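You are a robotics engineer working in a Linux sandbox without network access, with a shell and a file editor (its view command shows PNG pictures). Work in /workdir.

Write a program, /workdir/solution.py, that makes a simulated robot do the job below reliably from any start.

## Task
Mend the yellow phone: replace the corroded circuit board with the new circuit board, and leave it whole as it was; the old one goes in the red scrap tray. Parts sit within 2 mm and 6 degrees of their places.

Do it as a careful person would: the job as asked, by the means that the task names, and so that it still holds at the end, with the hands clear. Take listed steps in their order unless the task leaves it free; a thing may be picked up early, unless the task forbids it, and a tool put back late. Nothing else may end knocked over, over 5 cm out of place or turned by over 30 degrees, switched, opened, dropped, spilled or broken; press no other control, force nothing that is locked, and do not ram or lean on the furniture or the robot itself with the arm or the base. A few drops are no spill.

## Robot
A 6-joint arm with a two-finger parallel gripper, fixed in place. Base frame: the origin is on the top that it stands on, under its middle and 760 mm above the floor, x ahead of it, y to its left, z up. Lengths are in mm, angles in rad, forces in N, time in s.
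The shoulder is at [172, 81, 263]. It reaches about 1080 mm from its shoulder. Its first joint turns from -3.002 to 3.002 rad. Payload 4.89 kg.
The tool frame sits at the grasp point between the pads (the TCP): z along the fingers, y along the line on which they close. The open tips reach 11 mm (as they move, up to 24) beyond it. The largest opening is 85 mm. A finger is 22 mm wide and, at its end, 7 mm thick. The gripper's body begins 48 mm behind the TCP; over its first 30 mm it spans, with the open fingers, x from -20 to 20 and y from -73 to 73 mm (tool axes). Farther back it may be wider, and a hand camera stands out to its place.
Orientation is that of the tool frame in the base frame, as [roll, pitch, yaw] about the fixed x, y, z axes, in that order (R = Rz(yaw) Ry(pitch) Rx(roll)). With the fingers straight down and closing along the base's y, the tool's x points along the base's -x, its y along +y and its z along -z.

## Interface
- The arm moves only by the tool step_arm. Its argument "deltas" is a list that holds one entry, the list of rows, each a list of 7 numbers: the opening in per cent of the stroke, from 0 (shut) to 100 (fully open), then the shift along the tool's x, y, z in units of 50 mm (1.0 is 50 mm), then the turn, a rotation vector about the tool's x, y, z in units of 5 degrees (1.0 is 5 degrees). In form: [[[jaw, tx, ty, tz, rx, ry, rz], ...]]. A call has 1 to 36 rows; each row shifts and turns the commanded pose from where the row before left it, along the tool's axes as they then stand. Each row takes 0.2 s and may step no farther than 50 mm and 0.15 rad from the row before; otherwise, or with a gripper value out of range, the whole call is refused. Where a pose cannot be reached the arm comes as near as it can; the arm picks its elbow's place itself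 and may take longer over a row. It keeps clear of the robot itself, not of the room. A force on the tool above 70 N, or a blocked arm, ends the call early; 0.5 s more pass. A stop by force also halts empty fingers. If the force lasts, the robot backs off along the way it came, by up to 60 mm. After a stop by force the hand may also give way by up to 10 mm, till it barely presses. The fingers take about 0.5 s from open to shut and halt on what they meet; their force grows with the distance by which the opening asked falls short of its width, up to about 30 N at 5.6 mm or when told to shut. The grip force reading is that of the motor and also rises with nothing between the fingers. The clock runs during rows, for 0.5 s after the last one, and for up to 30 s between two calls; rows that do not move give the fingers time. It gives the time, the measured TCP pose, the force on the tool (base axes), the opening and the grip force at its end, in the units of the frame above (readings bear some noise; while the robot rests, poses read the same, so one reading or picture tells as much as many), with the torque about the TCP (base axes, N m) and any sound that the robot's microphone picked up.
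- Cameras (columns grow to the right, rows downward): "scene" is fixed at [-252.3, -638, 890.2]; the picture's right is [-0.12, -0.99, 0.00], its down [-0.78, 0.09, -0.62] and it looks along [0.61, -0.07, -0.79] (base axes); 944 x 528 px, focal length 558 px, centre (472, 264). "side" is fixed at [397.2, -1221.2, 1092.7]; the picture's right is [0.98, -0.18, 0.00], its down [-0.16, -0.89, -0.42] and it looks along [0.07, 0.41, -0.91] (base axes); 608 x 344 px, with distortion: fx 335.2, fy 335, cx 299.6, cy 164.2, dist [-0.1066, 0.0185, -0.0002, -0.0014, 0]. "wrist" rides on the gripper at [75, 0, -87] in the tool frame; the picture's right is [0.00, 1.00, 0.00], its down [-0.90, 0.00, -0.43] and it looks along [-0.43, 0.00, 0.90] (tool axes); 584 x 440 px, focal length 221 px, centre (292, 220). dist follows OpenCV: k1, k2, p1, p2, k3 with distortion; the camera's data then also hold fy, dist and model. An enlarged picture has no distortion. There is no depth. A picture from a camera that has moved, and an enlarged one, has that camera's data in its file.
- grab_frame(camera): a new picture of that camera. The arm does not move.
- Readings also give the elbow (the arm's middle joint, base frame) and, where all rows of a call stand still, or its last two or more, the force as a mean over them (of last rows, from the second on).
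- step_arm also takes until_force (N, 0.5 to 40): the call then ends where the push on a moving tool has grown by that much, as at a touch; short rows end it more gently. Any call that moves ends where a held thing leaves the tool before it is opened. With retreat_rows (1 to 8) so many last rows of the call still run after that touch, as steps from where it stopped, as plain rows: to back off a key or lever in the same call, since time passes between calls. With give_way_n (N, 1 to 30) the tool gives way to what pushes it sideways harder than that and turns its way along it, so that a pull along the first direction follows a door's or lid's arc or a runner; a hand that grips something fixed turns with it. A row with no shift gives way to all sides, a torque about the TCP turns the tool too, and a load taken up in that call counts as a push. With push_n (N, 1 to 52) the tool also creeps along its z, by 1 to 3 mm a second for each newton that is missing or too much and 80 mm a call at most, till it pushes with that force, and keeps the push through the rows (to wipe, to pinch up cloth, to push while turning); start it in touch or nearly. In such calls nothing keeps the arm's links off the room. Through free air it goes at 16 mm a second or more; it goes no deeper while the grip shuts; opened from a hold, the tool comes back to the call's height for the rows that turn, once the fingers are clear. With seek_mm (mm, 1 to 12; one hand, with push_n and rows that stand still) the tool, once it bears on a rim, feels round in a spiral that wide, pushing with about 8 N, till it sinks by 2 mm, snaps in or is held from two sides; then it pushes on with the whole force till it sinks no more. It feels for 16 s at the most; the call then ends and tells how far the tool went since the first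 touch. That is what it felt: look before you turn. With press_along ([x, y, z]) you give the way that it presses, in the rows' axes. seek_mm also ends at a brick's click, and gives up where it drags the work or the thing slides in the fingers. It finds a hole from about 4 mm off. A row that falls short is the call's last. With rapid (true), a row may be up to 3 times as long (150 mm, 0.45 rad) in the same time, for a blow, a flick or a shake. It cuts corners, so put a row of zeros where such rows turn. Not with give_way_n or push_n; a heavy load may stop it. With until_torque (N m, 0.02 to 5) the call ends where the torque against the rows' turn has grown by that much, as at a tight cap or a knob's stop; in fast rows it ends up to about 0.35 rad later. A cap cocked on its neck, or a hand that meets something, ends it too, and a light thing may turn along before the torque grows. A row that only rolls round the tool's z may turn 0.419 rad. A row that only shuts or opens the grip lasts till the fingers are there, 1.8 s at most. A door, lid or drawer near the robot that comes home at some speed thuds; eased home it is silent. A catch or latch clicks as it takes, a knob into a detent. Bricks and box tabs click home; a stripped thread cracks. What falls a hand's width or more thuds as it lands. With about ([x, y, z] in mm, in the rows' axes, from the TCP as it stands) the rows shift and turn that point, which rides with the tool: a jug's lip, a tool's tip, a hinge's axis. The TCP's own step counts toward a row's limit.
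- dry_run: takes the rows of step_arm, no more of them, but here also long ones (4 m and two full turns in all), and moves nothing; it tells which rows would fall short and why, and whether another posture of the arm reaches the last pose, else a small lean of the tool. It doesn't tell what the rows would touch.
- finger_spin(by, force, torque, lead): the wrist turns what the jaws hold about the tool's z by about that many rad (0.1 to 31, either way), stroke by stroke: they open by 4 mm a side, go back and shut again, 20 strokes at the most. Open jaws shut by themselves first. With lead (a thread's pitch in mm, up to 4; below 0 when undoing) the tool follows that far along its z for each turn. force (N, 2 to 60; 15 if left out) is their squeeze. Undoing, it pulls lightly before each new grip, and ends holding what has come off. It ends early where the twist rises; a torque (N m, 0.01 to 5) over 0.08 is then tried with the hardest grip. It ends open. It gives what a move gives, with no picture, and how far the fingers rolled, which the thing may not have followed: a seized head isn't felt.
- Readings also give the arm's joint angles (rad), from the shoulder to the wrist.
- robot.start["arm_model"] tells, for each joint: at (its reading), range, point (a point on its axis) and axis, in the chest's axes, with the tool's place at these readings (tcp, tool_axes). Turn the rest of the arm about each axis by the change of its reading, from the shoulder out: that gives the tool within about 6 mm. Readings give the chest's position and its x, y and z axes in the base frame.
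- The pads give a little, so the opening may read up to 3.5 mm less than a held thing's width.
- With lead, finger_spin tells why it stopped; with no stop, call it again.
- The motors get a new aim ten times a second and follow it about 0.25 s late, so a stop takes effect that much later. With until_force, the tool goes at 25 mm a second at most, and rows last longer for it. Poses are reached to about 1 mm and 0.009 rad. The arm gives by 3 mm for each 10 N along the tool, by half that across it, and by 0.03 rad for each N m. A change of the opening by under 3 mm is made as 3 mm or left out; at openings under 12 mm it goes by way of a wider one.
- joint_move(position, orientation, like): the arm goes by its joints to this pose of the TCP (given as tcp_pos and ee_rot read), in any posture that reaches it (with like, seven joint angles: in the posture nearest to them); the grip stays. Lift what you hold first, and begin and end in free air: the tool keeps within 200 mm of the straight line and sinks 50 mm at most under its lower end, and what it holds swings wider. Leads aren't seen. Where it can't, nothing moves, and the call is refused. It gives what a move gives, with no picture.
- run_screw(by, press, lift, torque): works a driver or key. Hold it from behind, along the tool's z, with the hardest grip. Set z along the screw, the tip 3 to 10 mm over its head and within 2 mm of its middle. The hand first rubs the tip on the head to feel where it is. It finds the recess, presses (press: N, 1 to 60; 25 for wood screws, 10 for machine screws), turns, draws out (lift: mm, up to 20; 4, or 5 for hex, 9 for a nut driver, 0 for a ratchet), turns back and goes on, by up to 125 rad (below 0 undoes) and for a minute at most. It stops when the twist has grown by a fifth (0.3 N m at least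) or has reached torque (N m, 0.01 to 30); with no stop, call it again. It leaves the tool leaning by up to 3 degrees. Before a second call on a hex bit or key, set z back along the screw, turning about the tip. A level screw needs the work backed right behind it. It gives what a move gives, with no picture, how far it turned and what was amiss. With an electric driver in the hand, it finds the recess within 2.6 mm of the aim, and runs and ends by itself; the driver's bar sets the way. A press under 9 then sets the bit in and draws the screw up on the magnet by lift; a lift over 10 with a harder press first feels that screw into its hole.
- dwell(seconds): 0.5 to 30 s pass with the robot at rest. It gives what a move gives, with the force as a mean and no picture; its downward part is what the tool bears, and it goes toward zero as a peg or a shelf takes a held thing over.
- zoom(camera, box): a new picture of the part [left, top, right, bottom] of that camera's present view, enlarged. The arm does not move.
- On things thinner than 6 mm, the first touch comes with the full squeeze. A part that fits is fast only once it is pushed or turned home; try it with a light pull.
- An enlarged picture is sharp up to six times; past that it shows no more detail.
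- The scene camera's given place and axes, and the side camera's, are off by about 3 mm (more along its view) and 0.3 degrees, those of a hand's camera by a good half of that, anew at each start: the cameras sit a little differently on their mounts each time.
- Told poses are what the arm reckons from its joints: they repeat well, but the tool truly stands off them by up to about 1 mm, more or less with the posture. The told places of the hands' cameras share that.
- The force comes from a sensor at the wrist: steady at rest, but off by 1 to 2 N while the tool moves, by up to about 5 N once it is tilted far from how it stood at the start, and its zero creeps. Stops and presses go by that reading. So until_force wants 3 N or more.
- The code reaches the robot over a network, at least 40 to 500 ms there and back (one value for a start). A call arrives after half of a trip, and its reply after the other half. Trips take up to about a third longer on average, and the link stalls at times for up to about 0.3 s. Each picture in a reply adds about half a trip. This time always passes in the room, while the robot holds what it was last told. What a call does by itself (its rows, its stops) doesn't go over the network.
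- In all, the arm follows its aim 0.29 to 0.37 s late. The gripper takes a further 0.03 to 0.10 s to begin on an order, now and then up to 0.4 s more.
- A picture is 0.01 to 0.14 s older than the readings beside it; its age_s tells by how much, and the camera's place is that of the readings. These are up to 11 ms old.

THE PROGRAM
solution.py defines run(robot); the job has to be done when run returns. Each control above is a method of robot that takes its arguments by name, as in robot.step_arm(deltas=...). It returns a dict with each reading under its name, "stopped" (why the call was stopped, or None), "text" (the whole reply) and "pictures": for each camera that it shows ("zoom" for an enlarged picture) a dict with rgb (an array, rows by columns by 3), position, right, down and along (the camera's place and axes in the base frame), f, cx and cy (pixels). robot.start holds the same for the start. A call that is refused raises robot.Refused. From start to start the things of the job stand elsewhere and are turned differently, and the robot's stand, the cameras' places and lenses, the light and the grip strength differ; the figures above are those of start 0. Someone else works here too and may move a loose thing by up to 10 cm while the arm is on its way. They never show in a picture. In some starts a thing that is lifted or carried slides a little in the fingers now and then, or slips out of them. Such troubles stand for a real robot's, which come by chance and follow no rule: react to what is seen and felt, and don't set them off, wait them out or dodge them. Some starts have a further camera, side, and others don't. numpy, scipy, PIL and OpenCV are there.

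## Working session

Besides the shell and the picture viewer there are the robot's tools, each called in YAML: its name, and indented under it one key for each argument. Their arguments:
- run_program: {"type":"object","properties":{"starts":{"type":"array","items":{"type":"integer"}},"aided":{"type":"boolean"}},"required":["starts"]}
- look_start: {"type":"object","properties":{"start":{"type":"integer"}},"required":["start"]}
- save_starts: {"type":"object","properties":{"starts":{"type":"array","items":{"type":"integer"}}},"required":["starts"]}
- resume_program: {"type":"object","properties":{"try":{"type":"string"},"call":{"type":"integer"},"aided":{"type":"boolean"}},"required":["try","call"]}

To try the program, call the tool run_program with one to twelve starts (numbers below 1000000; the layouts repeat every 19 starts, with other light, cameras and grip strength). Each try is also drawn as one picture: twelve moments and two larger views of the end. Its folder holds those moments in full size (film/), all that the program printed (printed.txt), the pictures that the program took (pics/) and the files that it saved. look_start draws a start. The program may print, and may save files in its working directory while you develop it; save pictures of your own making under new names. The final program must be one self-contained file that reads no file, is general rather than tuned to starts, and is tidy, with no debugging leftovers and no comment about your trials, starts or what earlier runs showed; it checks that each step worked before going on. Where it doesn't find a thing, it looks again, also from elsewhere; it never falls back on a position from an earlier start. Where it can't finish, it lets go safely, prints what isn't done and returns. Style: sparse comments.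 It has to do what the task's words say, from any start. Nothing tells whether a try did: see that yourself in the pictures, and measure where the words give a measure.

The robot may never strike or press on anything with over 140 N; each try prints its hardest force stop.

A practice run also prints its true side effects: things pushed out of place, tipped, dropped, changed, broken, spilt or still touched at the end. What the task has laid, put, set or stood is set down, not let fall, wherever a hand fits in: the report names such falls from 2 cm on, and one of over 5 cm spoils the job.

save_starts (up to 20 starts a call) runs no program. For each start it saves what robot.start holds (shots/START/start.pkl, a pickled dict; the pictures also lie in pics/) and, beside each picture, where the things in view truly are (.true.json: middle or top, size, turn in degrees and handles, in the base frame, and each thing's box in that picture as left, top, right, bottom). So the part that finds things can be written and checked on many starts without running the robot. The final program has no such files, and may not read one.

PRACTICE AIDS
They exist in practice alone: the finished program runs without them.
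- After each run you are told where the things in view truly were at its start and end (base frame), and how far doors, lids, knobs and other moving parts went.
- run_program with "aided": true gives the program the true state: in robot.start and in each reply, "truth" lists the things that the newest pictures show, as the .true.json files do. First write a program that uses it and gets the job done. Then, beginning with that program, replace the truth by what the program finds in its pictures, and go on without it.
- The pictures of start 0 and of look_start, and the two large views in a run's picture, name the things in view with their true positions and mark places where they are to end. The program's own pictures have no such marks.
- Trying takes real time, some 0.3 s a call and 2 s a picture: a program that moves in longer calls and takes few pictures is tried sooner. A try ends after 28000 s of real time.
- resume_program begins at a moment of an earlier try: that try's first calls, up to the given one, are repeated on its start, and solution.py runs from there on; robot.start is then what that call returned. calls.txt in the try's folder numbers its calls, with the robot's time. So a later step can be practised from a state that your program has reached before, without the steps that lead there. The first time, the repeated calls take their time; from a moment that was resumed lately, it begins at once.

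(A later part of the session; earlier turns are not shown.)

```bash
cd /workdir; cat src/40_job.py; cat dev/build.py dev/devlog.py dev/lib.py dev/show.py
```

```text
# ---------------------------------------------------------------- the job

MAT, TRAY_FLOOR = 8.0, 12.0
CLEAR = 51.5
UPRIGHT = np.array([[0, 1, 0], [1, 0, 0], [0, 0, -1.0]])
SEEN = 0.62
LYING = (3, 3, 0.4, 0.005, 0.005, 0.1)
FREE = (3, 3, 3, 0.06, 0.06, 0.1)


class Slip(Exception):
    pass


def level(T):
    return flat(*T[:3, 3], yaw_of(T))


class Job:
    def __init__(self, robot):
        self.robot, self.arm = robot, Arm(robot)
        self.phone = None
        self.where = {}
        self.held = self.hold = None
        watch(self)  #dev

    def height(self, z):
        return self.phone[2, 3] + z

    def go(self, target, opening=None):
        """Travels with the fingertips and what they hold above everything on the mat."""
        drop = tip_reach(min(self.arm.width, self.arm.opening, STROKE if opening is None else opening))
        if self.held:
            drop = max(drop, place(self.hold, self.held.box)[:, 2].max())
        safe = self.height(CLEAR) + drop
        if self.arm.aim[2, 3] < safe - 1:
            self.arm.move(raised(self.arm.aim, safe - self.arm.aim[2, 3]))
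        if opening is not None:
            self.arm.opening = opening
        stopped = self.arm.travel(raised(target, max(0, safe - target[2, 3])), safe)
        self.check_grip()
        if stopped:
            raise Trouble('the arm met something on its way')

    def check_grip(self):
        if self.held and (self.arm.lost or self.arm.width < self.held.width - 3.5):
            raise Slip

    # finding things

    def find_phone(self):
        arm = self.arm
        pictures = self.robot.start['pictures']
        spots = sorted((spot for picture in pictures.values() for spot in yellow_spots(View(picture))), key=lambda s: -s[0])
        for _, spot in spots[:4]:
            arm.travel(pose(spot + (0, 0, 130) - 45 * arm.aim[:3, 0], arm.aim[:3, :3]), arm.aim[2, 3])
            view = arm.look(spot + corners((-110, 110), (-110, 110), (50,)))
            T, quality = search(SHELL, view, [flat(*spot)], 50, np.pi, (3, 3, 3, 0.003, 0.003, 0.1))
            note('phone', view, SHELL, T, quality)  #dev
            if quality > SEEN:
                self.phone = level(T)
                return
        raise Trouble('the yellow phone was not found')

    def calibrate(self):
        """Fixes the hand camera's mount and the phone's pose from three sides and a touch."""
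        arm, sightings = self.arm, []
        way = np.sign(arm.roll_at(self.phone @ pose(turn=UPRIGHT)))
        for yaw, back in ((way * np.pi, 48), (way * np.pi / 2, 62), (0, 48)):
            self.go(self.phone @ flat(0, 0, 0, yaw) @ pose((0, -back, 82), UPRIGHT))
            view = arm.look(SHELL.around(self.phone, 14))
            T, quality = search(SHELL, view, [self.phone], 15, 0.05, (3, 3, 3, 0.006, 0.006, 0.1))
            note('view', view, SHELL, T, quality)  #dev
            if quality > SEEN:
                sightings.append((view, T))
        self.go(self.phone @ pose((0, 5, 58 + tip_reach(30)), UPRIGHT), opening=30)
        if len(sightings) < 2 or not arm.touch(raised(arm.aim, -18), step=1.5):
            raise Trouble('the phone was not felt where it was seen')
        arm.lift(-1.3)
        T = self.phone.copy()
        T[2, 3] = arm.tool[2, 3] - tip_reach(arm.width) - SHELL.top
        arm.move(raised(arm.aim, 8))
        arm.mount[:], T = reconcile(SHELL, sightings, T)
        say('calib', T[:3, 3], np.degrees(rotvec(T)), arm.mount * (1, 1, 1, 1e3, 1e3, 1e3), [round(agreement(SHELL, [v], T), 2) for v, _ in sightings])  #dev
        self.phone = level(T)
        set_ref(self.phone)  #dev
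        for part in (SHELL, BATTERY, SPEAKER, COVER, BLOCK, OLD_BOARD):
            self.where[part] = self.phone

    def survey(self):
        """Finds the new board, the tray and the free parts of the mat from above."""
        self.go(self.phone @ pose((0, -65, 250), UPRIGHT), opening=STROKE)
        self.free = np.zeros((161, 321), bool)
        best = {NEW_BOARD: (None, 0), TRAY: (None, 0)}
        for side in (-1, 1):
            middle = self.phone @ flat(side * 160, 0)
            view = self.arm.look(place(middle, corners((-170, 170), (-140, 140), (MAT,))))
            image, seen, self.xs, self.ys = view.rectify(raised(self.phone, MAT), (320, 160), 2.0)
            self.free |= hues(image)[1] & seen
            for part, foot in ((NEW_BOARD, 15), (TRAY, MAT)):
                found = search(part, view, [raised(middle, foot - part.foot)], 130, np.pi, LYING)
                note('survey', view, part, *found)  #dev
                best[part] = max(best[part], found, key=lambda result: result[1])
        for part, (T, quality) in best.items():
            if quality < 0.35:
                raise Trouble(f'the {part.name} was not found')
            self.where[part] = T
        self.free = cv2.morphologyEx(self.free.astype(np.uint8), cv2.MORPH_CLOSE, np.ones((4, 4), np.uint8)) > 0

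    def hand_for(self, part, T):
        grips = [T @ pose((0, part.middle[1], part.tips + tip_reach(part.width)), UPRIGHT) @ flat(0, 0, 0, yaw)
                 for yaw in (0, np.pi)]
        return grips[int(abs(wrap(self.arm.roll_at(grips[0]))) > ROLL_LIMIT)]

    def hunt(self, part):
        """Looks for a part that is not where it was, from above and from several sides."""
        middle = inv(self.phone) @ flat(*place(self.where[part], part.middle))
        centre = self.phone @ flat(*middle[:2, 3])
        for yaw in (0, np.pi / 2):
            self.go(centre @ flat(0, 0, 0, yaw) @ pose((0, -20, 170), UPRIGHT), opening=STROKE)
            view = self.arm.look(place(centre, corners((-150, 150), (-150, 150), (MAT,))))
            guesses = [centre @ flat(0, -part.middle[1], z - part.foot) for z in (MAT, 18, 30, 42)]
            T, quality = search(part, view, guesses, 120, np.pi, (3, 3, 6, 0.2, 0.2, 0.1))
            note('hunt', view, part, T, quality)  #dev
            if quality > SEEN:
                self.where[part] = T
                return
        raise Trouble(f'the {part.name} was not found')

    def locate(self, part):
        for attempt in range(3):
            T = self.where[part]
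            self.go(self.hand_for(part, level(T)), opening=part.width + 9)
            view = self.arm.look(part.around(T, 12))
            T, quality = search(part, view, [T], 10, 0.3, LYING if attempt == 0 else FREE)
            note('locate', view, part, T, quality)  #dev
            if quality > SEEN:
                self.where[part] = T
                return T
            self.hunt(part)
        raise Trouble(f'the {part.name} was not found')

    # handling things

    def in_hand(self, part):
        self.check_grip()
        view = self.arm.look(part.around(self.arm.tool @ self.hold, 8))
        spread = (0.15, 3, 0.3 if part is BLOCK else 1.0, 0.01 if part is BLOCK else 0.05, 0.004, 0.01)
        T, quality = search(part, view, [view.tool @ self.hold], 8, 0.0, spread)
        note('in hand', view, part, T, quality, ref=view.tool @ self.hold)  #dev
        if quality > 0.5:
            self.hold = inv(view.tool) @ T

    def work_loose(self):
        """Pulls lightly and twists a little, so that a clipped part comes off and the holder stays put."""
        arm = self.arm
        start, bearing = arm.tool[2, 3], arm.force[2]
        pulled = raised(arm.aim, 3.2)
        for twist in (0, 0.018, -0.018, 0.03, -0.03):
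            arm.move(pulled @ flat(0, 0, 0, twist), free=False)
            say('pull', twist, arm.tool[2, 3] - start, arm.force[2] - bearing, arm.heard)  #dev
            if 'pop' in arm.heard or arm.tool[2, 3] > start + 2:
                arm.move(pulled)
                return True
        arm.move(raised(pulled, -3.2))
        return False

    def pick(self, part):
        arm = self.arm
        for attempt in range(5):
            T = self.locate(part)
            hand = self.hand_for(part, level(T))
            if arm.touch(hand, force=6, step=4):
                continue
            arm.lost, arm.heard = False, ''
            arm.grip(part.width - 8)
            if abs(arm.width - part.width) < 3:
                hold = inv(arm.tool) @ T
                if not (part.snaps and T[2, 3] > -5) or self.work_loose():
                    self.held, self.hold = part, hold
                    arm.move(raised(arm.aim, 8), step=1.5)
                    self.check_grip()
                    return
            arm.grip(part.width + 9)
        raise Trouble(f'the {part.name} could not be gripped')

    def release(self, extra=7):
        part = self.held
        self.where[part] = self.arm.tool @ self.hold
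        self.held = None
        self.arm.grip(part.width + extra)

    def set_down(self, part, T):
        """Lowers the part onto a flat surface; it is let go only if it lands at T's height."""
        arm = self.arm
        target = T @ inv(self.hold)
        if not arm.touch(raised(target, 3), force=5, step=5):
            arm.touch(raised(target, -4))
        self.check_grip()
        gap = arm.tool[2, 3] - target[2, 3]
        say('set down', part.name, gap)  #dev
        if gap > 2.5:
            return False
        self.release(4)
        return True

    def footprint(self, points):
        mask = np.zeros(self.free.shape, np.uint8)
        cells = (place(inv(self.phone), points)[:, :2] - (self.xs[0], self.ys[0])) / 2
        return cv2.fillConvexPoly(mask, cv2.convexHull(cells.round().astype(np.int32)), 1) > 0

    def free_spot(self, part, avoid):
        """A place on the mat near the part's seat with room all round, also for the fingers."""
        taken = ~self.free
        for other, T in list(self.where.items()) + avoid:
            if other is not part or avoid:
                taken = taken | self.footprint(other.around(T, 1))
        room = 2 * cv2.distanceTransform((~taken).astype(np.uint8), cv2.DIST_L2, 5)
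        least = lambda hx, hy: cv2.erode(room, np.ones((int(hy) | 1, int(hx) | 1), np.uint8), borderValue=0)
        room = np.minimum(least(part.half[0] + 14, 12) + 6, least(*part.half))
        x, y = np.meshgrid(self.xs, self.ys)
        cost = np.hypot(x, 0.7 * (y - part.middle[1])) + 0.3 * (28 - room).clip(0) ** 2
        row, col = np.unravel_index(cost.argmin(), cost.shape)
        say('spot', part.name, self.xs[col], self.ys[row], room[row, col])  #dev
        return self.phone @ flat(self.xs[col], self.ys[row] - part.middle[1], MAT - part.foot)

    def park(self, part):
        avoid = []
        for attempt in range(4):
            T = self.free_spot(part, avoid)
            self.go(T @ inv(self.hold))
            self.in_hand(part)
            if self.set_down(part, T):
                return
            avoid.append((part, T))
        raise Trouble(f'there is no room for the {part.name}')

    def scrap(self, part):
        for attempt in range(6):
            tray = self.where[TRAY]
            self.go(raised(level(tray), 70 - part.foot) @ inv(self.hold))
            view = self.arm.look(TRAY.around(tray, 100), [part.around(self.arm.tool @ self.hold, 2)])
            found, quality = search(TRAY, view, [tray], 110, 0.8, LYING)
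            note('tray', view, TRAY, found, quality)  #dev
            if quality < 0.45:
                continue
            self.where[TRAY] = found
            if np.linalg.norm(found[:2, 3] - tray[:2, 3]) > 15:
                continue
            T = raised(level(found), TRAY_FLOOR + 1.4 - part.foot)
            self.go(T @ inv(self.hold))
            if self.set_down(part, T):
                self.arm.move(raised(self.arm.aim, 8))
                self.arm.grip(part.width - 10)
                return
        raise Trouble('the corroded board could not be laid in the tray')

    def press(self, part):
        """Presses a clipped part home with the shut fingertips."""
        arm = self.arm
        top = level(self.where[part]) @ pose((0, part.middle[1], part.top + tip_reach(0)), UPRIGHT)
        self.go(top, opening=0)
        arm.touch(raised(top, -4), step=1.5)
        start, bearing = arm.aim.copy(), arm.force[2]
        for depth in (3, 6, 8, 10, 12, 14, 16):
            arm.move(raised(start, -depth))
            say('press', depth, arm.tool[2, 3] - top[2, 3], arm.force[2] - bearing, arm.width, arm.heard)  #dev
            if 'snap' in arm.heard or arm.force[2] - bearing > 36:
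                break
        arm.move(raised(start, 6))

    def install(self, part):
        arm = self.arm
        seat = self.phone
        if part is BLOCK:
            seat = level(self.where[NEW_BOARD])
            seat[2, 3] = self.phone[2, 3]
        self.go(seat @ inv(self.hold))
        arm.heard = ''
        for dx, dy in ((0, 0), (0, 0), (0, 0.7), (0, -0.7), (0.7, 0), (-0.7, 0)):
            self.in_hand(part)
            target = seat @ flat(dx, dy) @ inv(self.hold)
            above = raised(target, 12 if part is SHELL else 7.5)
            arm.move(above, free=True)
            arm.touch(raised(target, -4))
            self.check_grip()
            say('touch', part.name, (inv(seat) @ arm.tool @ self.hold)[:3, 3], arm.force, arm.heard)  #dev
            arm.lift(-1.3)
            gap = arm.tool[2, 3] - target[2, 3]
            say('bear', part.name, (inv(seat) @ arm.tool @ self.hold)[:3, 3], arm.force, arm.heard)  #dev
            if gap < (2.5 if part.snaps else 1.0):
                arm.move(raised(arm.tool, 0))
                self.release()
                for k in range(1 + part.snaps):
                    if k:
                        self.press(part)
                    self.go(self.hand_for(part, seat), opening=part.width + 9)
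                    view = arm.look(part.around(seat, 8))
                    T, quality = fit(part, [view], seat, LYING if part is BLOCK else FREE)
                    note('placed', view, part, T, quality)  #dev
                    self.where[part] = T
                return
            arm.move(above)
        raise Trouble(f'the {part.name} would not go in')

    def transfer(self, part, put):
        for attempt in range(4):
            try:
                self.pick(part)
                return put(part)
            except Slip:
                say('SLIP', part.name, loud=True)  #dev
                self.where[part] = self.arm.tool @ self.hold
                self.held = None
                self.hunt(part)
        raise Trouble(f'the {part.name} kept slipping')

    def work(self):
        self.find_phone()
        self.calibrate()
        self.survey()
        for part in (SHELL, BATTERY, SPEAKER, COVER, BLOCK):
            self.transfer(part, self.park)
        self.transfer(OLD_BOARD, self.scrap)
        for back in (0, 40):  #dev
            self.go(self.phone @ pose((0, -back, 75), UPRIGHT), opening=STROKE)  #dev
            view = self.arm.look(CHASSIS.around(self.phone, 25))  #dev
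            note('chassis', view, CHASSIS, *fit(CHASSIS, [view], self.phone, LYING))  #dev
        for part in (NEW_BOARD, BLOCK, COVER, SPEAKER, BATTERY, SHELL):
            self.transfer(part, self.install)


def run(robot):
    job = Job(robot)
    try:
        job.work()
        print('done')  #dev
    except (Trouble, Slip, robot.Refused) as trouble:
        print('Not done:', repr(trouble))
        note('end', job.arm.look(), None, None, 0)  #dev
    finally:  #dev
        dump()  #dev
    job.arm.move(raised(job.arm.aim, 80))


import glob,sys,re,pickle
src=''.join(open(f).read() for f in sorted(glob.glob('/workdir/src/*.py')))
if 'final' in sys.argv:
    src=''.join(l for l in src.splitlines(True) if not l.rstrip().endswith('#dev')).rstrip()+'\n'
else:
    src+=open('/workdir/dev/devlog.py').read()
for f in sys.argv[1:]:
    if f.endswith('.py'): src+='\n\n'+open(f).read()
    if ':' in f:
        r,i=f.split(':'); d=glob.glob(f'/workdir/runs/{r}*')[0]
        e=pickle.load(open(d+'/log.pkl','rb'))[int(i)]
        src+=f"\n\nSTATE = {e['state']!r}\n"; print('resume',d[9:],'call',e['call'])
compile(src,'solution','exec')
open('/workdir/solution.py','w').write(src)
print(len(src.splitlines()),'lines')


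import pickle
np.set_printoptions(precision=2, suppress=True, linewidth=170)
LOG, TRACE, REF, NOW, JOB = [], [], [np.eye(4)], [0, 0], [None]


def set_ref(T):
    REF[0] = T


def say(*a, loud=False):
    text = ' '.join(f'{v:.2f}' if isinstance(v, (float, np.floating)) else str(v) for v in a)
    if loud: print(f'{NOW[0]:.0f}', text)
    TRACE.append(f'## {NOW[0]:.0f} c{NOW[1]} ' + text)


def trace(r, options):
    NOW[0] = r['t']
    p = place(inv(REF[0]), r['tcp_pos'])
    TRACE.append(f"{r['t']} c{NOW[1]} {p} {r['ee_rot']} F{r['wrist_force']} M{r['wrist_torque']} w{r['width']} g{r['gripper_force']} {options or ''} {(r['stopped'] or '')[:60]} {r.get('heard', '')} |J{r['joint angles']}")
    if r['stopped'] and 'as was asked' not in r['stopped']: say('STOP', p, r['stopped'][:70], loud=True)
    if 'thud' in str(r.get('heard', '')): say('HEARD', r['heard'], loud=True)


def snapshot():
    job = JOB[0]
    name = lambda v: ('PART', v.name) if isinstance(v, Part) else v
    def enc(v):
        if isinstance(v, dict): return {name(k): enc(x) for k, x in v.items()}
        if isinstance(v, (list, set)): return type(v)(enc(x) for x in v)
        if isinstance(v, np.ndarray): return v.copy()
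        return name(v)
    import zlib
    return zlib.compress(pickle.dumps(({k: enc(v) for k, v in vars(job).items() if k not in ('robot', 'arm')},
            {k: enc(v) for k, v in vars(job.arm).items() if k != 'robot'})))


def restore(robot, blob):
    import zlib
    a, b = pickle.loads(zlib.decompress(blob))
    parts = {p.name: p for p in globals().values() if isinstance(p, Part)}
    name = lambda v: parts[v[1]] if isinstance(v, tuple) and len(v) == 2 and isinstance(v[0], str) and v[0] == 'PART' else v
    def dec(v):
        if isinstance(v, dict): return {name(k): dec(x) for k, x in v.items()}
        if isinstance(v, (list, set)): return type(v)(dec(x) for x in v)
        return name(v)
    if 'wrist' not in robot.start.get('pictures', {}):
        robot.start['pictures'] = robot.grab_frame(camera='wrist')['pictures']
    job = Job(robot)
    vars(job).update({k: dec(v) for k, v in a.items()})
    vars(job.arm).update({k: dec(v) for k, v in b.items()})
    set_ref(job.phone)
    return job


class Counted:
    def __init__(self, robot):
        self._r = robot
    def __getattr__(self, k):
        v = getattr(self._r, k)
        if k in ('step_arm', 'zoom', 'grab_frame', 'dwell', 'dry_run', 'joint_move'):
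            def f(**kw):
                NOW[1] += 1
                return v(**kw)
            return f
        return v


def watch(job):
    JOB[0] = job
    job.robot = job.arm.robot = Counted(job.robot)


def note(tag, view, part, T, q, extra='', ref=None, loud=False):
    text = ''
    if T is not None:
        D = inv(REF[0] if ref is None else ref) @ T
        text = f"{np.round(place(D, part.middle) - (part.middle if ref is not None or tag == 'placed' else 0), 1)} r{np.round(np.degrees(rotvec(D)), 1)}"
    say(f'[{len(LOG)}]', tag, part and part.name, text, float(q), extra, loud=loud or tag in ('hunt',))
    LOG.append(dict(tag=tag, rgb=view.rgb.astype(np.uint8), clear=np.packbits(view.clear), told=view.told, focal=view.focal, centre=view.centre, dist=view.dist,
                    mount=view.mount.copy(), tool=getattr(view, 'tool', None), part=part and part.name, T=T, q=q, phone=REF[0], call=NOW[1], state=snapshot()))


def dump():
    pickle.dump(LOG, open('log.pkl', 'wb'))
    open('trace.txt', 'w').write('\n'.join(TRACE))
import glob,pickle,sys,time
src=''.join(open(f).read() for f in sorted(glob.glob('/workdir/src/*.py')))
exec(compile(src,'src','exec'))
np.set_printoptions(precision=2,suppress=True,linewidth=170)
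def desc(T,part=None,ref=np.eye(4)):
    D=inv(ref)@T
    p=D[:3,3] if part is None else place(D,part.middle)
    return f"{np.round(p,2)} rot {np.round(np.degrees(rotvec(D)),1)}"
def overlay(view,items):
    im=view.rgb.astype(np.uint8)[:,:,::-1].copy()
    im[view.clear==0]//=2
    for part,T,col in items:
        if T is None: continue
        e=Edges(view,part,T,.9)
        uv=view.project(place(T,e.points))
        good=e.found&(np.abs(e.offset)<2.2*e.sigma+.1)
        for p,g in zip(uv,good): cv2.circle(im,tuple(int(round(v*8)) for v in p),8,col if g else (0,0,255),-1,cv2.LINE_AA,3)
    return im
def montage(ims,cols,out='/tmp/m.png'):
    H=max(i.shape[0] for i in ims); W=max(i.shape[1] for i in ims)
    M=np.zeros((H*((len(ims)+cols-1)//cols),W*cols,3),np.uint8)
    for k,i in enumerate(ims): M[(k//cols)*H:(k//cols)*H+i.shape[0],(k%cols)*W:(k%cols)*W+i.shape[1]]=i
    cv2.imwrite(out,M)
PARTS={p.name:p for p in globals().values() if isinstance(p,Part)}
def load(run):
    d=glob.glob(f'/workdir/runs/{run}'+('' if run.endswith('/') else '*'))[0]
    L=pickle.load(open(d+'/log.pkl','rb'))
    for e in L:
        v=View.__new__(View); v.rgb=e['rgb'].astype(np.float32)
        v.clear=np.unpackbits(e['clear'])[:v.rgb.shape[0]*v.rgb.shape[1]].reshape(v.rgb.shape[:2])
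        for k in('told','focal','centre','dist','mount','tool'): setattr(v,k,e[k])
        e['view']=v; e['part']=PARTS.get(e['part'])
    return L
exec(open('/workdir/dev/lib.py').read())
L=load(sys.argv[1]); ims=[]
for i in map(int,sys.argv[3:]):
    e=L[i]; im=overlay(e['view'],[(e['part'],e['T'],(0,255,0))])
    cv2.putText(im,f"{i} {e['tag']} {e['q']:.2f}",(4,14),0,.5,(0,255,255),1); ims.append(im)
montage(ims,int(sys.argv[2]))
```

```bash
cd /workdir; ls runs; ls runs/022_start17 runs/022_start17/film; python dev/show.py 022_start17 3 0 4 5 20 21 22; cat runs/022_start17/printed.txt; grep -c . runs/022_start17/trace.txt
```

```text
002_start1
003_start1
004_start1
005_start1
006_start1
007_start1
008_start0
008_start2
008_start3
009_start3
010_start3
011_start1
011_start3
012_start3
013_start3
014_start3
015_start4
015_start5
015_start6
015_start7
015_start8
015_start9
016_start4
017_start4
018_start4
019_start8
020_start6
021_start6
022_start0
022_start1
022_start10
022_start11
022_start12
022_start13
022_start14
022_start15
022_start16
022_start17
022_start18
022_start2
runs/022_start17:
calls.txt
film
film.png
log.pkl
pics
printed.txt
solution.py
trace.txt

runs/022_start17/film:
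00_0s.png
01_14s.png
02_28s.png
03_40s.png
04_52s.png
05_65s.png
06_77s.png
07_89s.png
08_100s.png
09_112s.png
10_125s.png
11_134s.png
92 STOP [ 92.59 -62.38  58.64] stopped in row 4: the held thing left the tool; the commanded pose is 
92 SLIP camera cover
95 [16] hunt camera cover [ 87.1 -62.2  16.2] r[ 1.7  1.8 -6.8] 0.98 
125 STOP [-66.31 -81.97  43.74] stopped in row 8: the held thing left the tool; the commanded pose is 
125 SLIP camera block
128 [21] hunt camera block [20.1 23.  21.8] r[-1.7 -6.8  5.7] 0.53 
132 [22] hunt camera block [-102.1  -48.3   35.6] r[-10.8  -0.8  -1.1] 0.50 
Not done: Trouble('the camera block was not found')
114
```

View /tmp/m.png

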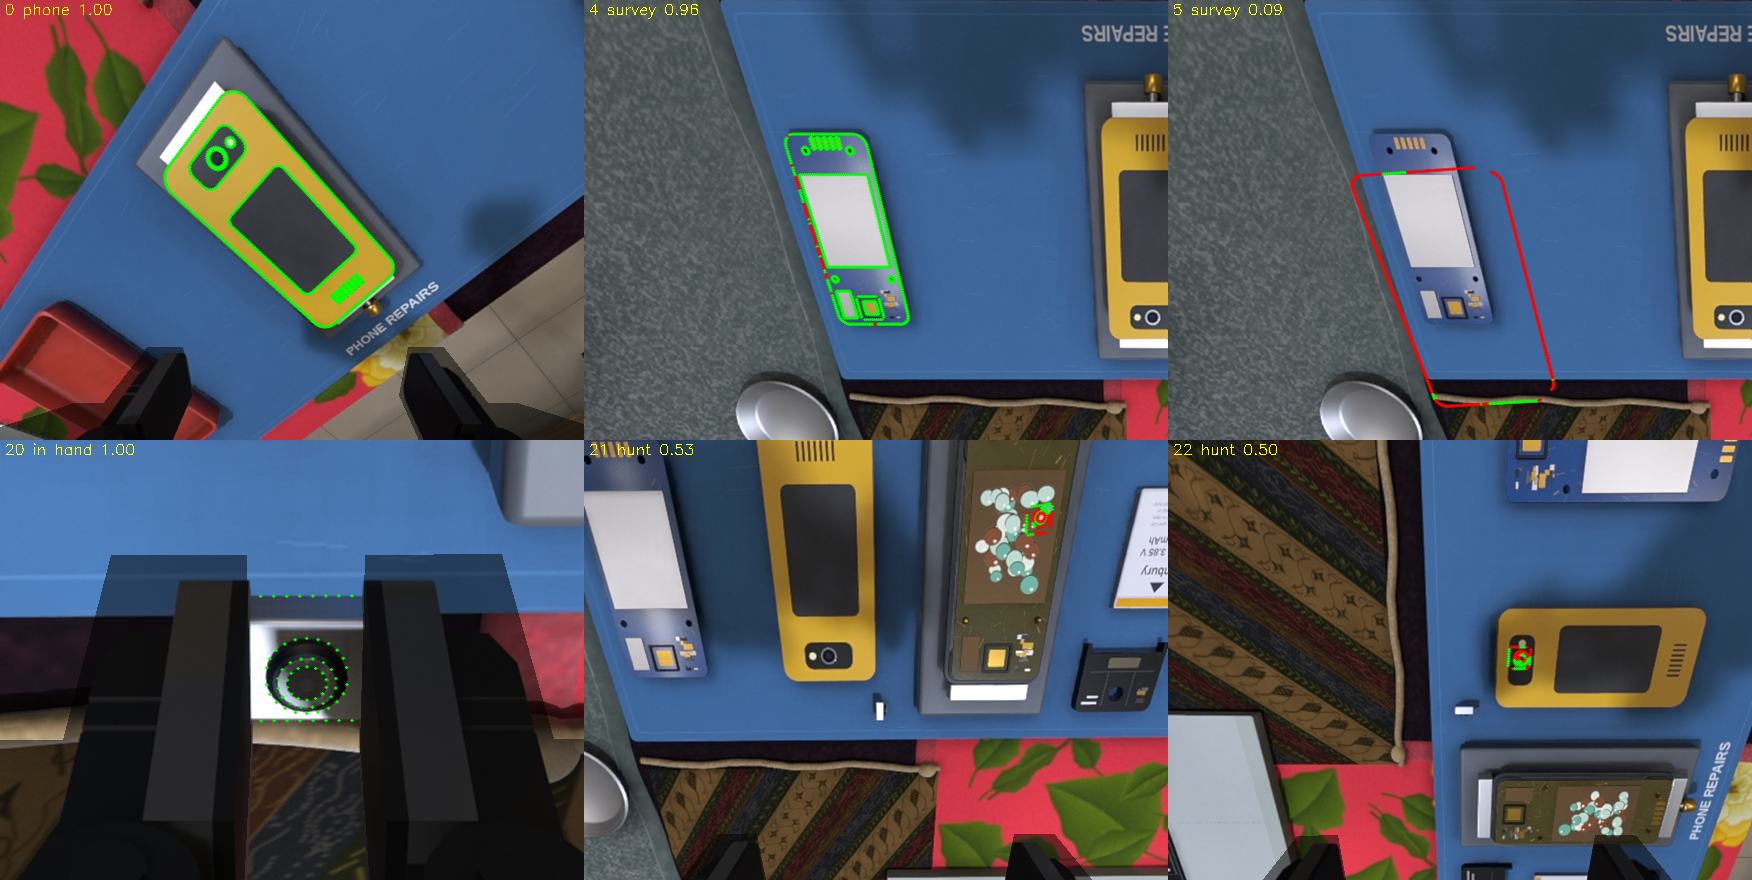

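```bash
cd /workdir; for r in 015_start4 022_start13 022_start12 022_start14; do echo == $r; awk '/locate camera cover/{c++} c==1{print; n++} n>9{exit}' runs/$r/trace.txt | cut -c1-190 | sed 's/|J.*//'; done; for r in runs/015* runs/022*; do awk '/locate camera cover/{c++} c==1{n++; if(n==3) print FILENAME, $0}' $r/trace.txt | cut -c1-150; done
```

```text
== 015_start4
## 88 c56 [14] locate camera cover [ -0.2 -37.3  47.7] r[ 0.1 -0.2 -0. ] 0.99 
89.6 c57 [ -0.86 -36.96  61.83] [3.141, 0.005, 1.571] F[-0.1, 0.0, 0.5] M[0.0, -0.02, 0.01] w60.0 g0.0 {'until_force': 6}   
91.9 c58 [ -0.56 -37.06  62.13] [3.141, 0.005, 1.571] F[-0.1, -0.2, 0.5] M[0.02, -0.01, 0.0] w50.7 g34.5   pop 
92.9 c59 [ -0.96 -37.06  65.23] [3.141, 0.005, 1.571] F[0.2, -0.3, -0.5] M[0.04, 0.01, 0.0] w50.7 g34.9    
## 93 c59 pull 0 3.10 -0.95 pop
94.0 c60 [ -0.96 -37.16  65.33] [3.141, 0.005, 1.571] F[0.1, 0.0, -0.3] M[-0.01, 0.0, 0.0] w50.7 g34.2    
96.1 c61 [ -0.56 -37.26  72.93] [3.141, 0.005, 1.571] F[0.1, -0.5, -0.4] M[0.04, 0.0, 0.01] w50.7 g34.7    
## 96 c61 spot camera cover 94.00 -62.00 18.00
97.7 c62 [ 92.87 -62.15  73.13] [-3.136, 0.005, 1.571] F[-0.6, -0.1, -0.1] M[0.0, -0.09, 0.01] w50.7 g34.5    
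## 98 c63 [15] in hand camera cover [-0.3 -0.1 -0.3] r[-0.1 -0.1  0.1] 0.98 
== 022_start13
## 80 c56 [14] locate camera cover [  0.1 -37.2  47.5] r[0. 0. 0.] 0.99 
81.1 c57 [ -0.35 -36.97  62.73] [3.138, 0.0, 1.571] F[-0.8, 0.1, -0.5] M[-0.01, -0.11, 0.0] w60.1 g0.0 {'until_force': 6}   
83.2 c58 [ -0.35 -36.97  62.83] [3.138, 0.0, 1.562] F[-0.8, 0.0, -0.1] M[0.0, -0.12, 0.0] w51.2 g33.5   pop 
84.2 c59 [ -0.35 -36.77  65.83] [3.138, 0.0, 1.562] F[0.1, 0.1, -0.8] M[-0.04, 0.0, 0.0] w51.2 g34.0    
## 84 c59 pull 0 3.00 -0.47 pop
85.1 c60 [ -0.35 -36.77  65.83] [3.138, 0.0, 1.562] F[0.0, 0.2, -0.7] M[-0.04, 0.01, -0.01] w51.2 g34.4    
87.0 c61 [ -0.05 -36.97  72.93] [3.138, 0.0, 1.562] F[-0.9, -0.4, -0.3] M[0.05, -0.13, -0.02] w51.2 g34.1    
## 87 c61 spot camera cover 98.00 -52.00 24.00
88.5 c62 [ 96.69 -51.94  74.13] [3.138, 0.0, 1.562] F[-0.2, 0.3, 0.4] M[-0.05, -0.03, 0.0] w51.2 g33.9    
## 88 c63 [15] in hand camera cover [-0.3 -0.2 -0.3] r[-0.1 -0.1 -0.3] 1.00 
== 022_start12
## 104 c56 [14] locate camera cover [ -0.1 -37.5  47.8] r[-0.  -0.1  0.1] 0.99 
106.8 c57 [  0.48 -37.15  63.06] [-3.136, 0.002, 1.567] F[-0.8, -0.3, -0.2] M[0.06, -0.13, 0.03] w59.9 g0.0 {'until_force': 6}   
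108.7 c58 [  0.58 -37.14  63.06] [-3.136, 0.0, 1.567] F[-1.2, -0.5, -0.1] M[0.09, -0.19, 0.03] w51.1 g38.4   pop 
110.0 c59 [  0.78 -37.14  65.86] [-3.138, 0.002, 1.567] F[0.2, -0.6, 0.0] M[0.09, 0.01, 0.02] w51.1 g38.5    
## 110 c59 pull 0 2.80 0.07 pop
111.2 c60 [  0.78 -37.14  65.86] [-3.136, 0.0, 1.567] F[0.2, -0.6, -0.1] M[0.08, 0.01, 0.02] w51.1 g37.7    
113.5 c61 [  0.38 -37.25  73.36] [-3.136, 0.0, 1.567] F[-0.5, 0.7, -1.0] M[-0.09, -0.09, 0.02] w51.1 g38.1    
## 114 c61 spot camera cover 90.00 -62.00 20.00
115.4 c62 [ 91.27 -62.15  73.96] [-3.138, 0.0, 1.567] F[-1.9, 0.0, 0.2] M[0.0, -0.27, 0.02] w51.1 g37.7    
## 115 c63 [15] in hand camera cover [ 0.3  0.2 -0. ] r[-0.1 -0.   0.1] 1.00 
== 022_start14
## 83 c56 [14] locate camera cover [  0.1 -36.9  47.7] r[-0.1 -0.2  0.1] 0.99 
85.1 c57 [  0.26 -36.83  62.76] [-3.138, 0.005, 2.358] F[-1.0, 0.5, 0.4] M[-0.06, -0.14, 0.01] w60.5 g0.1 {'until_force': 6}   
86.7 c58 [ -0.03 -36.83  63.76] [3.138, 0.002, 2.359] F[-0.7, -0.9, 3.5] M[-0.1, 0.06, 0.02] w50.7 g26.2   pop 
87.7 c59 [ -0.24 -36.76  65.66] [3.138, 0.0, 2.358] F[-0.4, 0.1, 0.3] M[-0.08, 0.0, 0.0] w50.7 g26.5    
## 88 c59 pull 0 1.90 -2.84 pop
88.6 c60 [ -0.24 -36.76  65.76] [3.138, 0.0, 2.358] F[-0.4, 0.4, 0.0] M[-0.1, -0.02, 0.0] w50.7 g25.7    
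90.6 c61 [ -0.1  -36.9   73.46] [3.138, 0.0, 2.358] F[-0.4, -0.2, -0.7] M[0.04, -0.06, -0.01] w50.7 g26.1    
## 91 c61 spot camera cover 92.00 -62.00 18.00
91.6 c62 [  0.04 -36.9   74.56] [3.138, 0.0, 2.358] F[-0.4, 0.0, -0.8] M[0.03, -0.08, -0.02] w50.7 g26.1    
93.2 c63 [ 91.77 -61.99  75.26] [3.138, 0.0, 2.358] F[-1.1, 0.3, -0.3] M[-0.03, -0.17, -0.02] w50.7 g25.5    
runs/015_start4/trace.txt 91.9 c58 [ -0.56 -37.06  62.13] [3.141, 0.005, 1.571] F[-0.1, -0.2, 0.5] M[0.02, -0.01, 0.0] w50.7 g34.5   pop |J[-0.333, 0.
runs/015_start5/trace.txt 84.9 c58 [ -0.19 -37.54  62.67] [-3.138, 0.0, 0.782] F[-0.3, 0.1, 0.3] M[0.0, -0.03, 0.02] w51.3 g32.2   pop |J[-1.124, 0.76
runs/015_start6/trace.txt 84.3 c59 [ -0.05 -37.09  62.23] [3.139, 0.0, 1.569] F[-0.4, -0.2, 0.6] M[0.05, -0.04, 0.01] w50.8 g29.0   pop |J[-0.337, 0.5
runs/015_start7/trace.txt 85.5 c58 [ -0.14 -37.12  62.06] [3.141, 0.002, 1.571] F[-0.3, -0.2, 0.5] M[0.03, -0.01, 0.0] w50.8 g20.7   pop |J[-0.37, 0.4
runs/015_start9/trace.txt 84.7 c58 [ -0.29 -36.5   62.66] [-3.14, 0.004, 0.778] F[-0.1, 0.2, 0.7] M[0.0, -0.01, -0.01] w51.2 g30.4   pop |J[-1.147, 0.
runs/022_start0/trace.txt 82.9 c58 [ -0.48 -37.71  62.68] [-3.14, 0.0, 0.786] F[-0.4, 3.7, 0.7] M[-0.08, -0.01, 0.0] w50.8 g29.5    |J[-1.15, 0.679, 0
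runs/022_start1/trace.txt 104.9 c58 [ -0.07 -37.24  62.22] [-3.139, 0.004, 1.569] F[1.2, -0.1, 0.5] M[0.02, 0.18, 0.0] w50.9 g32.1   pop |J[-0.337, 0.
runs/022_start10/trace.txt 100.6 c58 [ -0.74 -36.89  62.23] [3.14, 0.0, 1.573] F[-0.2, 0.5, 0.5] M[-0.08, -0.04, 0.01] w50.8 g32.4   pop |J[-0.335, 0.
runs/022_start11/trace.txt 85.9 c58 [ -0.32 -37.    63.25] [3.14, 0.0, 1.566] F[2.5, 2.1, 2.1] M[-0.05, 0.01, 0.0] w51.1 g26.3    |J[-0.335, 0.562, 0.
runs/022_start12/trace.txt 108.7 c58 [  0.58 -37.14  63.06] [-3.136, 0.0, 1.567] F[-1.2, -0.5, -0.1] M[0.09, -0.19, 0.03] w51.1 g38.4   pop |J[-0.335,
runs/022_start13/trace.txt 83.2 c58 [ -0.35 -36.97  62.83] [3.138, 0.0, 1.562] F[-0.8, 0.0, -0.1] M[0.0, -0.12, 0.0] w51.2 g33.5   pop |J[-0.337, 0.56
runs/022_start14/trace.txt 86.7 c58 [ -0.03 -36.83  63.76] [3.138, 0.002, 2.359] F[-0.7, -0.9, 3.5] M[-0.1, 0.06, 0.02] w50.7 g26.2   pop |J[0.478, 0.
runs/022_start15/trace.txt 82.2 c58 [ -0.35 -37.14  62.06] [-3.14, 0.002, 1.572] F[0.1, 0.1, 0.2] M[-0.02, 0.01, -0.01] w50.7 g27.1   pop |J[-0.335, 0
runs/022_start16/trace.txt 93.3 c58 [ -0.61 -36.79  62.83] [-3.137, -0.002, 1.574] F[-0.8, -0.8, 0.3] M[0.07, -0.12, 0.01] w51.3 g34.2   pop |J[-0.335
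runs/022_start17/trace.txt 85.2 c58 [  0.3  -37.35  62.34] [-3.138, -0.002, 0.777] F[0.3, -0.3, -0.1] M[0.04, 0.06, 0.01] w50.8 g34.7   pop |J[-1.15, 
runs/022_start18/trace.txt 97.2 c58 [ -0.3  -37.09  63.07] [3.14, -0.002, 1.567] F[-0.5, -0.4, -0.3] M[0.05, -0.06, 0.01] w50.8 g41.3   pop |J[-0.337,
runs/022_start2/trace.txt 81.0 c58 [  0.31 -36.5   62.26] [-3.138, -0.002, 0.788] F[-0.3, -0.1, -0.2] M[0.04, -0.02, 0.0] w50.7 g32.5   pop |J[-1.122,
```

```bash
cd /workdir; cp -r src src_v1; grep -h "placed" runs/015*/trace.txt runs/022*/trace.txt | sed 's/^## [0-9]* c[0-9]* \[[0-9]*\] placed //' | python -c "
import sys,re,numpy as np,collections
D=collections.defaultdict(list); last=None
for l in sys.stdin:
    n=l.split(' [')[0]; v=[float(x) for x in re.findall(r'-?\d+\.\d*',l[len(n):])]
    k=n+(' 2' if last==n else ''); last=n; D[k].append(v)
np.set_printoptions(precision=1,suppress=True)
for k,v in D.items():
    v=np.array(v); print(k,len(v),'min',v.min(0),'max',v.max(0), 'q',v[:,-1].min())
"; grep -h "chassis" runs/022*/trace.txt | cut -c1-100 | awk 'NR%2==0'; grep -h "snap" runs/022_start1[0-4]/trace.txt | grep '^##' | cut -c1-110 | head -30; grep -h "survey" runs/022*/trace.txt | awk '$NF>0.3' | cut -c1-100
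```

```text
new board 14 min [-0.5 -0.8 -0.2  0.  -0.4 -0.2  0.9] max [0.1 0.4 0.4 0.3 0.1 0.1 1. ] q 0.93
camera block 14 min [-0.6 -0.4 -0.2  0.  -0.  -2.2  1. ] max [ 0.8  1.  -0.1  0.1 -0.   0.2  1. ] q 0.98
camera cover 14 min [-1.1 -0.3  1.  -0.2 -0.6 -0.5  1. ] max [ 0.4  0.1  1.7  0.2 -0.1  0.5  1. ] q 0.98
camera cover 2 14 min [-0.7 -0.3 -0.2 -0.3 -0.5 -0.5  1. ] max [-0.  -0.   0.2  0.1 -0.2  0.5  1. ] q 0.98
loudspeaker 14 min [-0.8 -0.6  1.2  0.3 -0.4 -0.7  1. ] max [0.6 0.3 1.8 0.9 0.8 0.2 1. ] q 0.99
loudspeaker 2 14 min [-0.6 -0.6 -0.   0.5 -1.1 -0.5  1. ] max [0.4 0.2 0.5 0.9 0.6 0.7 1. ] q 1.0
battery 14 min [-1.1 -1.2  0.  -0.4 -0.3 -0.2  0.9] max [0.6 0.7 0.7 0.5 0.1 0.3 1. ] q 0.91
shell 14 min [-1.  -0.5  1.1 -0.2 -0.3 -0.1  1. ] max [0.4 0.3 1.5 0.1 0.1 0.2 1. ] q 1.0
shell 2 14 min [-0.5 -0.3 -0.3 -0.3 -0.2 -0.2  1. ] max [0.4 0.3 0.3 0.1 0.1 0.1 1. ] q 1.0
## 135 c98 [21] chassis chassis [-0.3  0.6 38.5] r[-0.3 -0.2  0.1] 0.89 
## 170 c98 [21] chassis chassis [-0.1  0.5 38.6] r[-0.2 -0.   0.1] 0.80 
## 162 c98 [21] chassis chassis [-0.4  0.4 38.8] r[-0.1 -0.3  0.1] 0.86 
## 140 c98 [21] chassis chassis [-0.4  0.4 38.5] r[-0.3 -0.  -0. ] 0.87 
## 175 c98 [21] chassis chassis [-0.1  0.5 38.8] r[-0.3 -0.1  0. ] 0.86 
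## 142 c99 [21] chassis chassis [-0.2  0.8 38.9] r[-0.2 -0.1 -0. ] 0.89 
## 134 c98 [21] chassis chassis [-0.3  0.5 38.6] r[-0.5 -0.2  0.1] 0.83 
## 154 c98 [21] chassis chassis [-0.4  0.8 38.8] r[-0.3 -0.2  0.1] 0.90 
## 158 c98 [21] chassis chassis [-0.4  0.7 38.9] r[-0.6 -0.2  0. ] 0.89 
## 134 c98 [21] chassis chassis [-0.3  0.7 38.7] r[-0.3 -0.1 -0.1] 0.84 
## 245 c152 press 6 -1.59 12.10 0.00 snap
## 279 c176 press 6 -0.90 11.80 0.00 snap
## 347 c222 press 10 -1.93 20.50 0.00 snap
## 212 c152 press 6 -1.52 11.80 0.00 snap
## 247 c181 press 6 -0.56 12.00 0.00 snap
## 299 c223 press 10 -1.79 20.30 0.00 snap
## 266 c152 press 6 -1.67 11.40 0.00 snap
## 304 c176 press 6 -0.99 11.90 0.00 snap
## 379 c223 press 10 -1.72 19.60 0.00 snap
## 215 c153 press 6 -1.46 13.60 0.00 snap
## 245 c177 press 6 -1.00 14.30 0.00 snap
## 298 c219 press 10 -2.03 21.00 0.00 snap
## 21 c14 [4] survey new board [-206.    -0.1   15.8] r[ 0.1 -0.5 -0. ] 0.99 
## 21 c15 [6] survey new board [263.3  22.1  16.7] r[  0.1   0.4 171.6] 0.39 
## 21 c15 [7] survey scrap tray [198.7  -0.1  30.3] r[-0.1  0.   0. ] 0.60 
## 27 c14 [4] survey new board [-205.7   -0.2   16.3] r[ 0.3 -0.2 -0.2] 0.97 
## 27 c15 [7] survey scrap tray [201.6  -0.2  30.1] r[-0.1  0.1  0. ] 0.65 
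## 26 c14 [4] survey new board [-205.3    0.3   16. ] r[ 0.3 -0.3  0. ] 0.94 
## 26 c15 [7] survey scrap tray [199.2   0.3  30.5] r[-0.  -0.1 -0. ] 0.64 
## 23 c14 [4] survey new board [-206.1   -0.    15.8] r[-0.1 -0.2  0.1] 0.97 
## 23 c15 [6] survey new board [269.  -20.4  16.7] r[  0.   -0.1 -10.5] 0.32 
## 23 c15 [7] survey scrap tray [198.9  -0.1  30.3] r[ 0.  -0.1  0. ] 0.63 
## 28 c14 [4] survey new board [-205.6   -0.2   16.1] r[ 0.1 -0.2  0. ] 0.97 
## 28 c15 [6] survey new board [222.8  99.1  17.1] r[ 0.4 -0.1 90.3] 0.37 
## 28 c15 [7] survey scrap tray [198.9  -0.3  30.2] r[-0.  -0.1  0. ] 0.65 
## 22 c14 [4] survey new board [-206.2    0.2   16.3] r[ 0.1 -0.2  0.1] 0.99 
## 22 c15 [6] survey new board [204.9  94.3  15.9] r[ -0.4  -0.4 -90. ] 0.34 
## 22 c15 [7] survey scrap tray [198.3   0.1  29.6] r[ 0.1 -0.1 -0. ] 0.65 
## 23 c14 [4] survey new board [-205.7    0.1   15.9] r[ 0.1 -0.1  0. ] 0.97 
## 23 c15 [6] survey new board [223.4  99.5  16.7] r[-0.1  0.  90. ] 0.38 
## 23 c15 [7] survey scrap tray [199.3   0.   30.2] r[-0.  -0.1  0.1] 0.53 
## 22 c14 [4] survey new board [-205.6   -0.4   16. ] r[ 0.  -0.3 -0.1] 0.98 
## 22 c15 [6] survey new board [273.8  15.1  16.7] r[ 0.  -0.4 -3.5] 0.37 
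## 22 c15 [7] survey scrap tray [201.   -0.3  30.4] r[-0.4 -0.1  1. ] 0.57 
## 25 c14 [4] survey new board [-205.2   -0.2   16. ] r[ 0.  -0.3  0. ] 0.99 
## 25 c15 [6] survey new board [261.4  -6.1  16.6] r[ 0.1  0.1 -2. ] 0.35 
## 25 c15 [7] survey scrap tray [199.3  -0.1  30.2] r[-0.1 -0.   0. ] 0.63 
## 22 c14 [4] survey new board [-205.9    0.8   15.9] r[ 0.2 -0.1  0.1] 0.96 
## 22 c15 [7] survey scrap tray [198.7   0.6  30. ] r[ 0.1 -0.1 -0. ] 0.64 
## 25 c14 [4] survey new board [-205.6   -0.5   15.7] r[-0.  -0.4 -0.1] 1.00 
## 25 c15 [6] survey new board [273.1  14.4  16.8] r[ 0.  -0.5 -3. ] 0.37 
## 25 c15 [7] survey scrap tray [199.2  -0.9  30.1] r[ 0.2 -0.2 -0.1] 0.46 
## 21 c14 [4] survey new board [-205.4    0.4   15.8] r[ 0.1 -0.2  0. ] 0.97 
## 21 c15 [7] survey scrap tray [199.4   0.3  30.6] r[ 0.  -0.2 -0. ] 0.46 
```

```bash
cd /workdir; python dev/show.py 022_start12 3 18 20 21 22 23 24; grep '\[2[0-9]\]\|\[1[89]\]' runs/022_start12/trace.txt | cut -c1-100
```

```text
## 147 c81 [18] locate corroded board [-0.7 -0.3 40.4] r[ 0.2 -0.1 -0.2] 0.91 
## 158 c87 [19] tray scrap tray [199.3   0.4  29.2] r[-0.1 -0.1 -0.2] 0.98 
## 173 c96 [20] chassis chassis [-0.4  1.  38.9] r[-0.1 -0.1 -0. ] 0.81 
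## 175 c98 [21] chassis chassis [-0.1  0.5 38.8] r[-0.3 -0.1  0. ] 0.86 
## 178 c100 [22] locate new board [-205.2   -0.8   16.8] r[ 0.1 -0.1  0. ] 0.96 
## 190 c106 [23] in hand new board [-0.1 -0.1  0.4] r[ 0.1  0.3 -0. ] 0.96 
## 202 c114 [24] placed new board [-0.1 -0.3  0.4] r[0.2 0.1 0. ] 0.95 
## 206 c117 [25] locate camera block [-78.4  83.6  12.9] r[ 0.1 -0.1 -0.6] 1.00 
## 218 c123 [26] in hand camera block [-0.5 -0.8  0.1] r[-0.1 -0.   0. ] 1.00 
## 231 c131 [27] placed camera block [ 0.1  0.  -0.2] r[ 0.   0.  -0.4] 1.00 
## 233 c133 [28] locate camera cover [ 90.4 -62.4  15.6] r[-0.2 -0.1  0. ] 1.00 
## 246 c139 [29] in hand camera cover [-0.1 -0.1  0.2] r[ 0.  -0.2 -0.2] 0.97 
```

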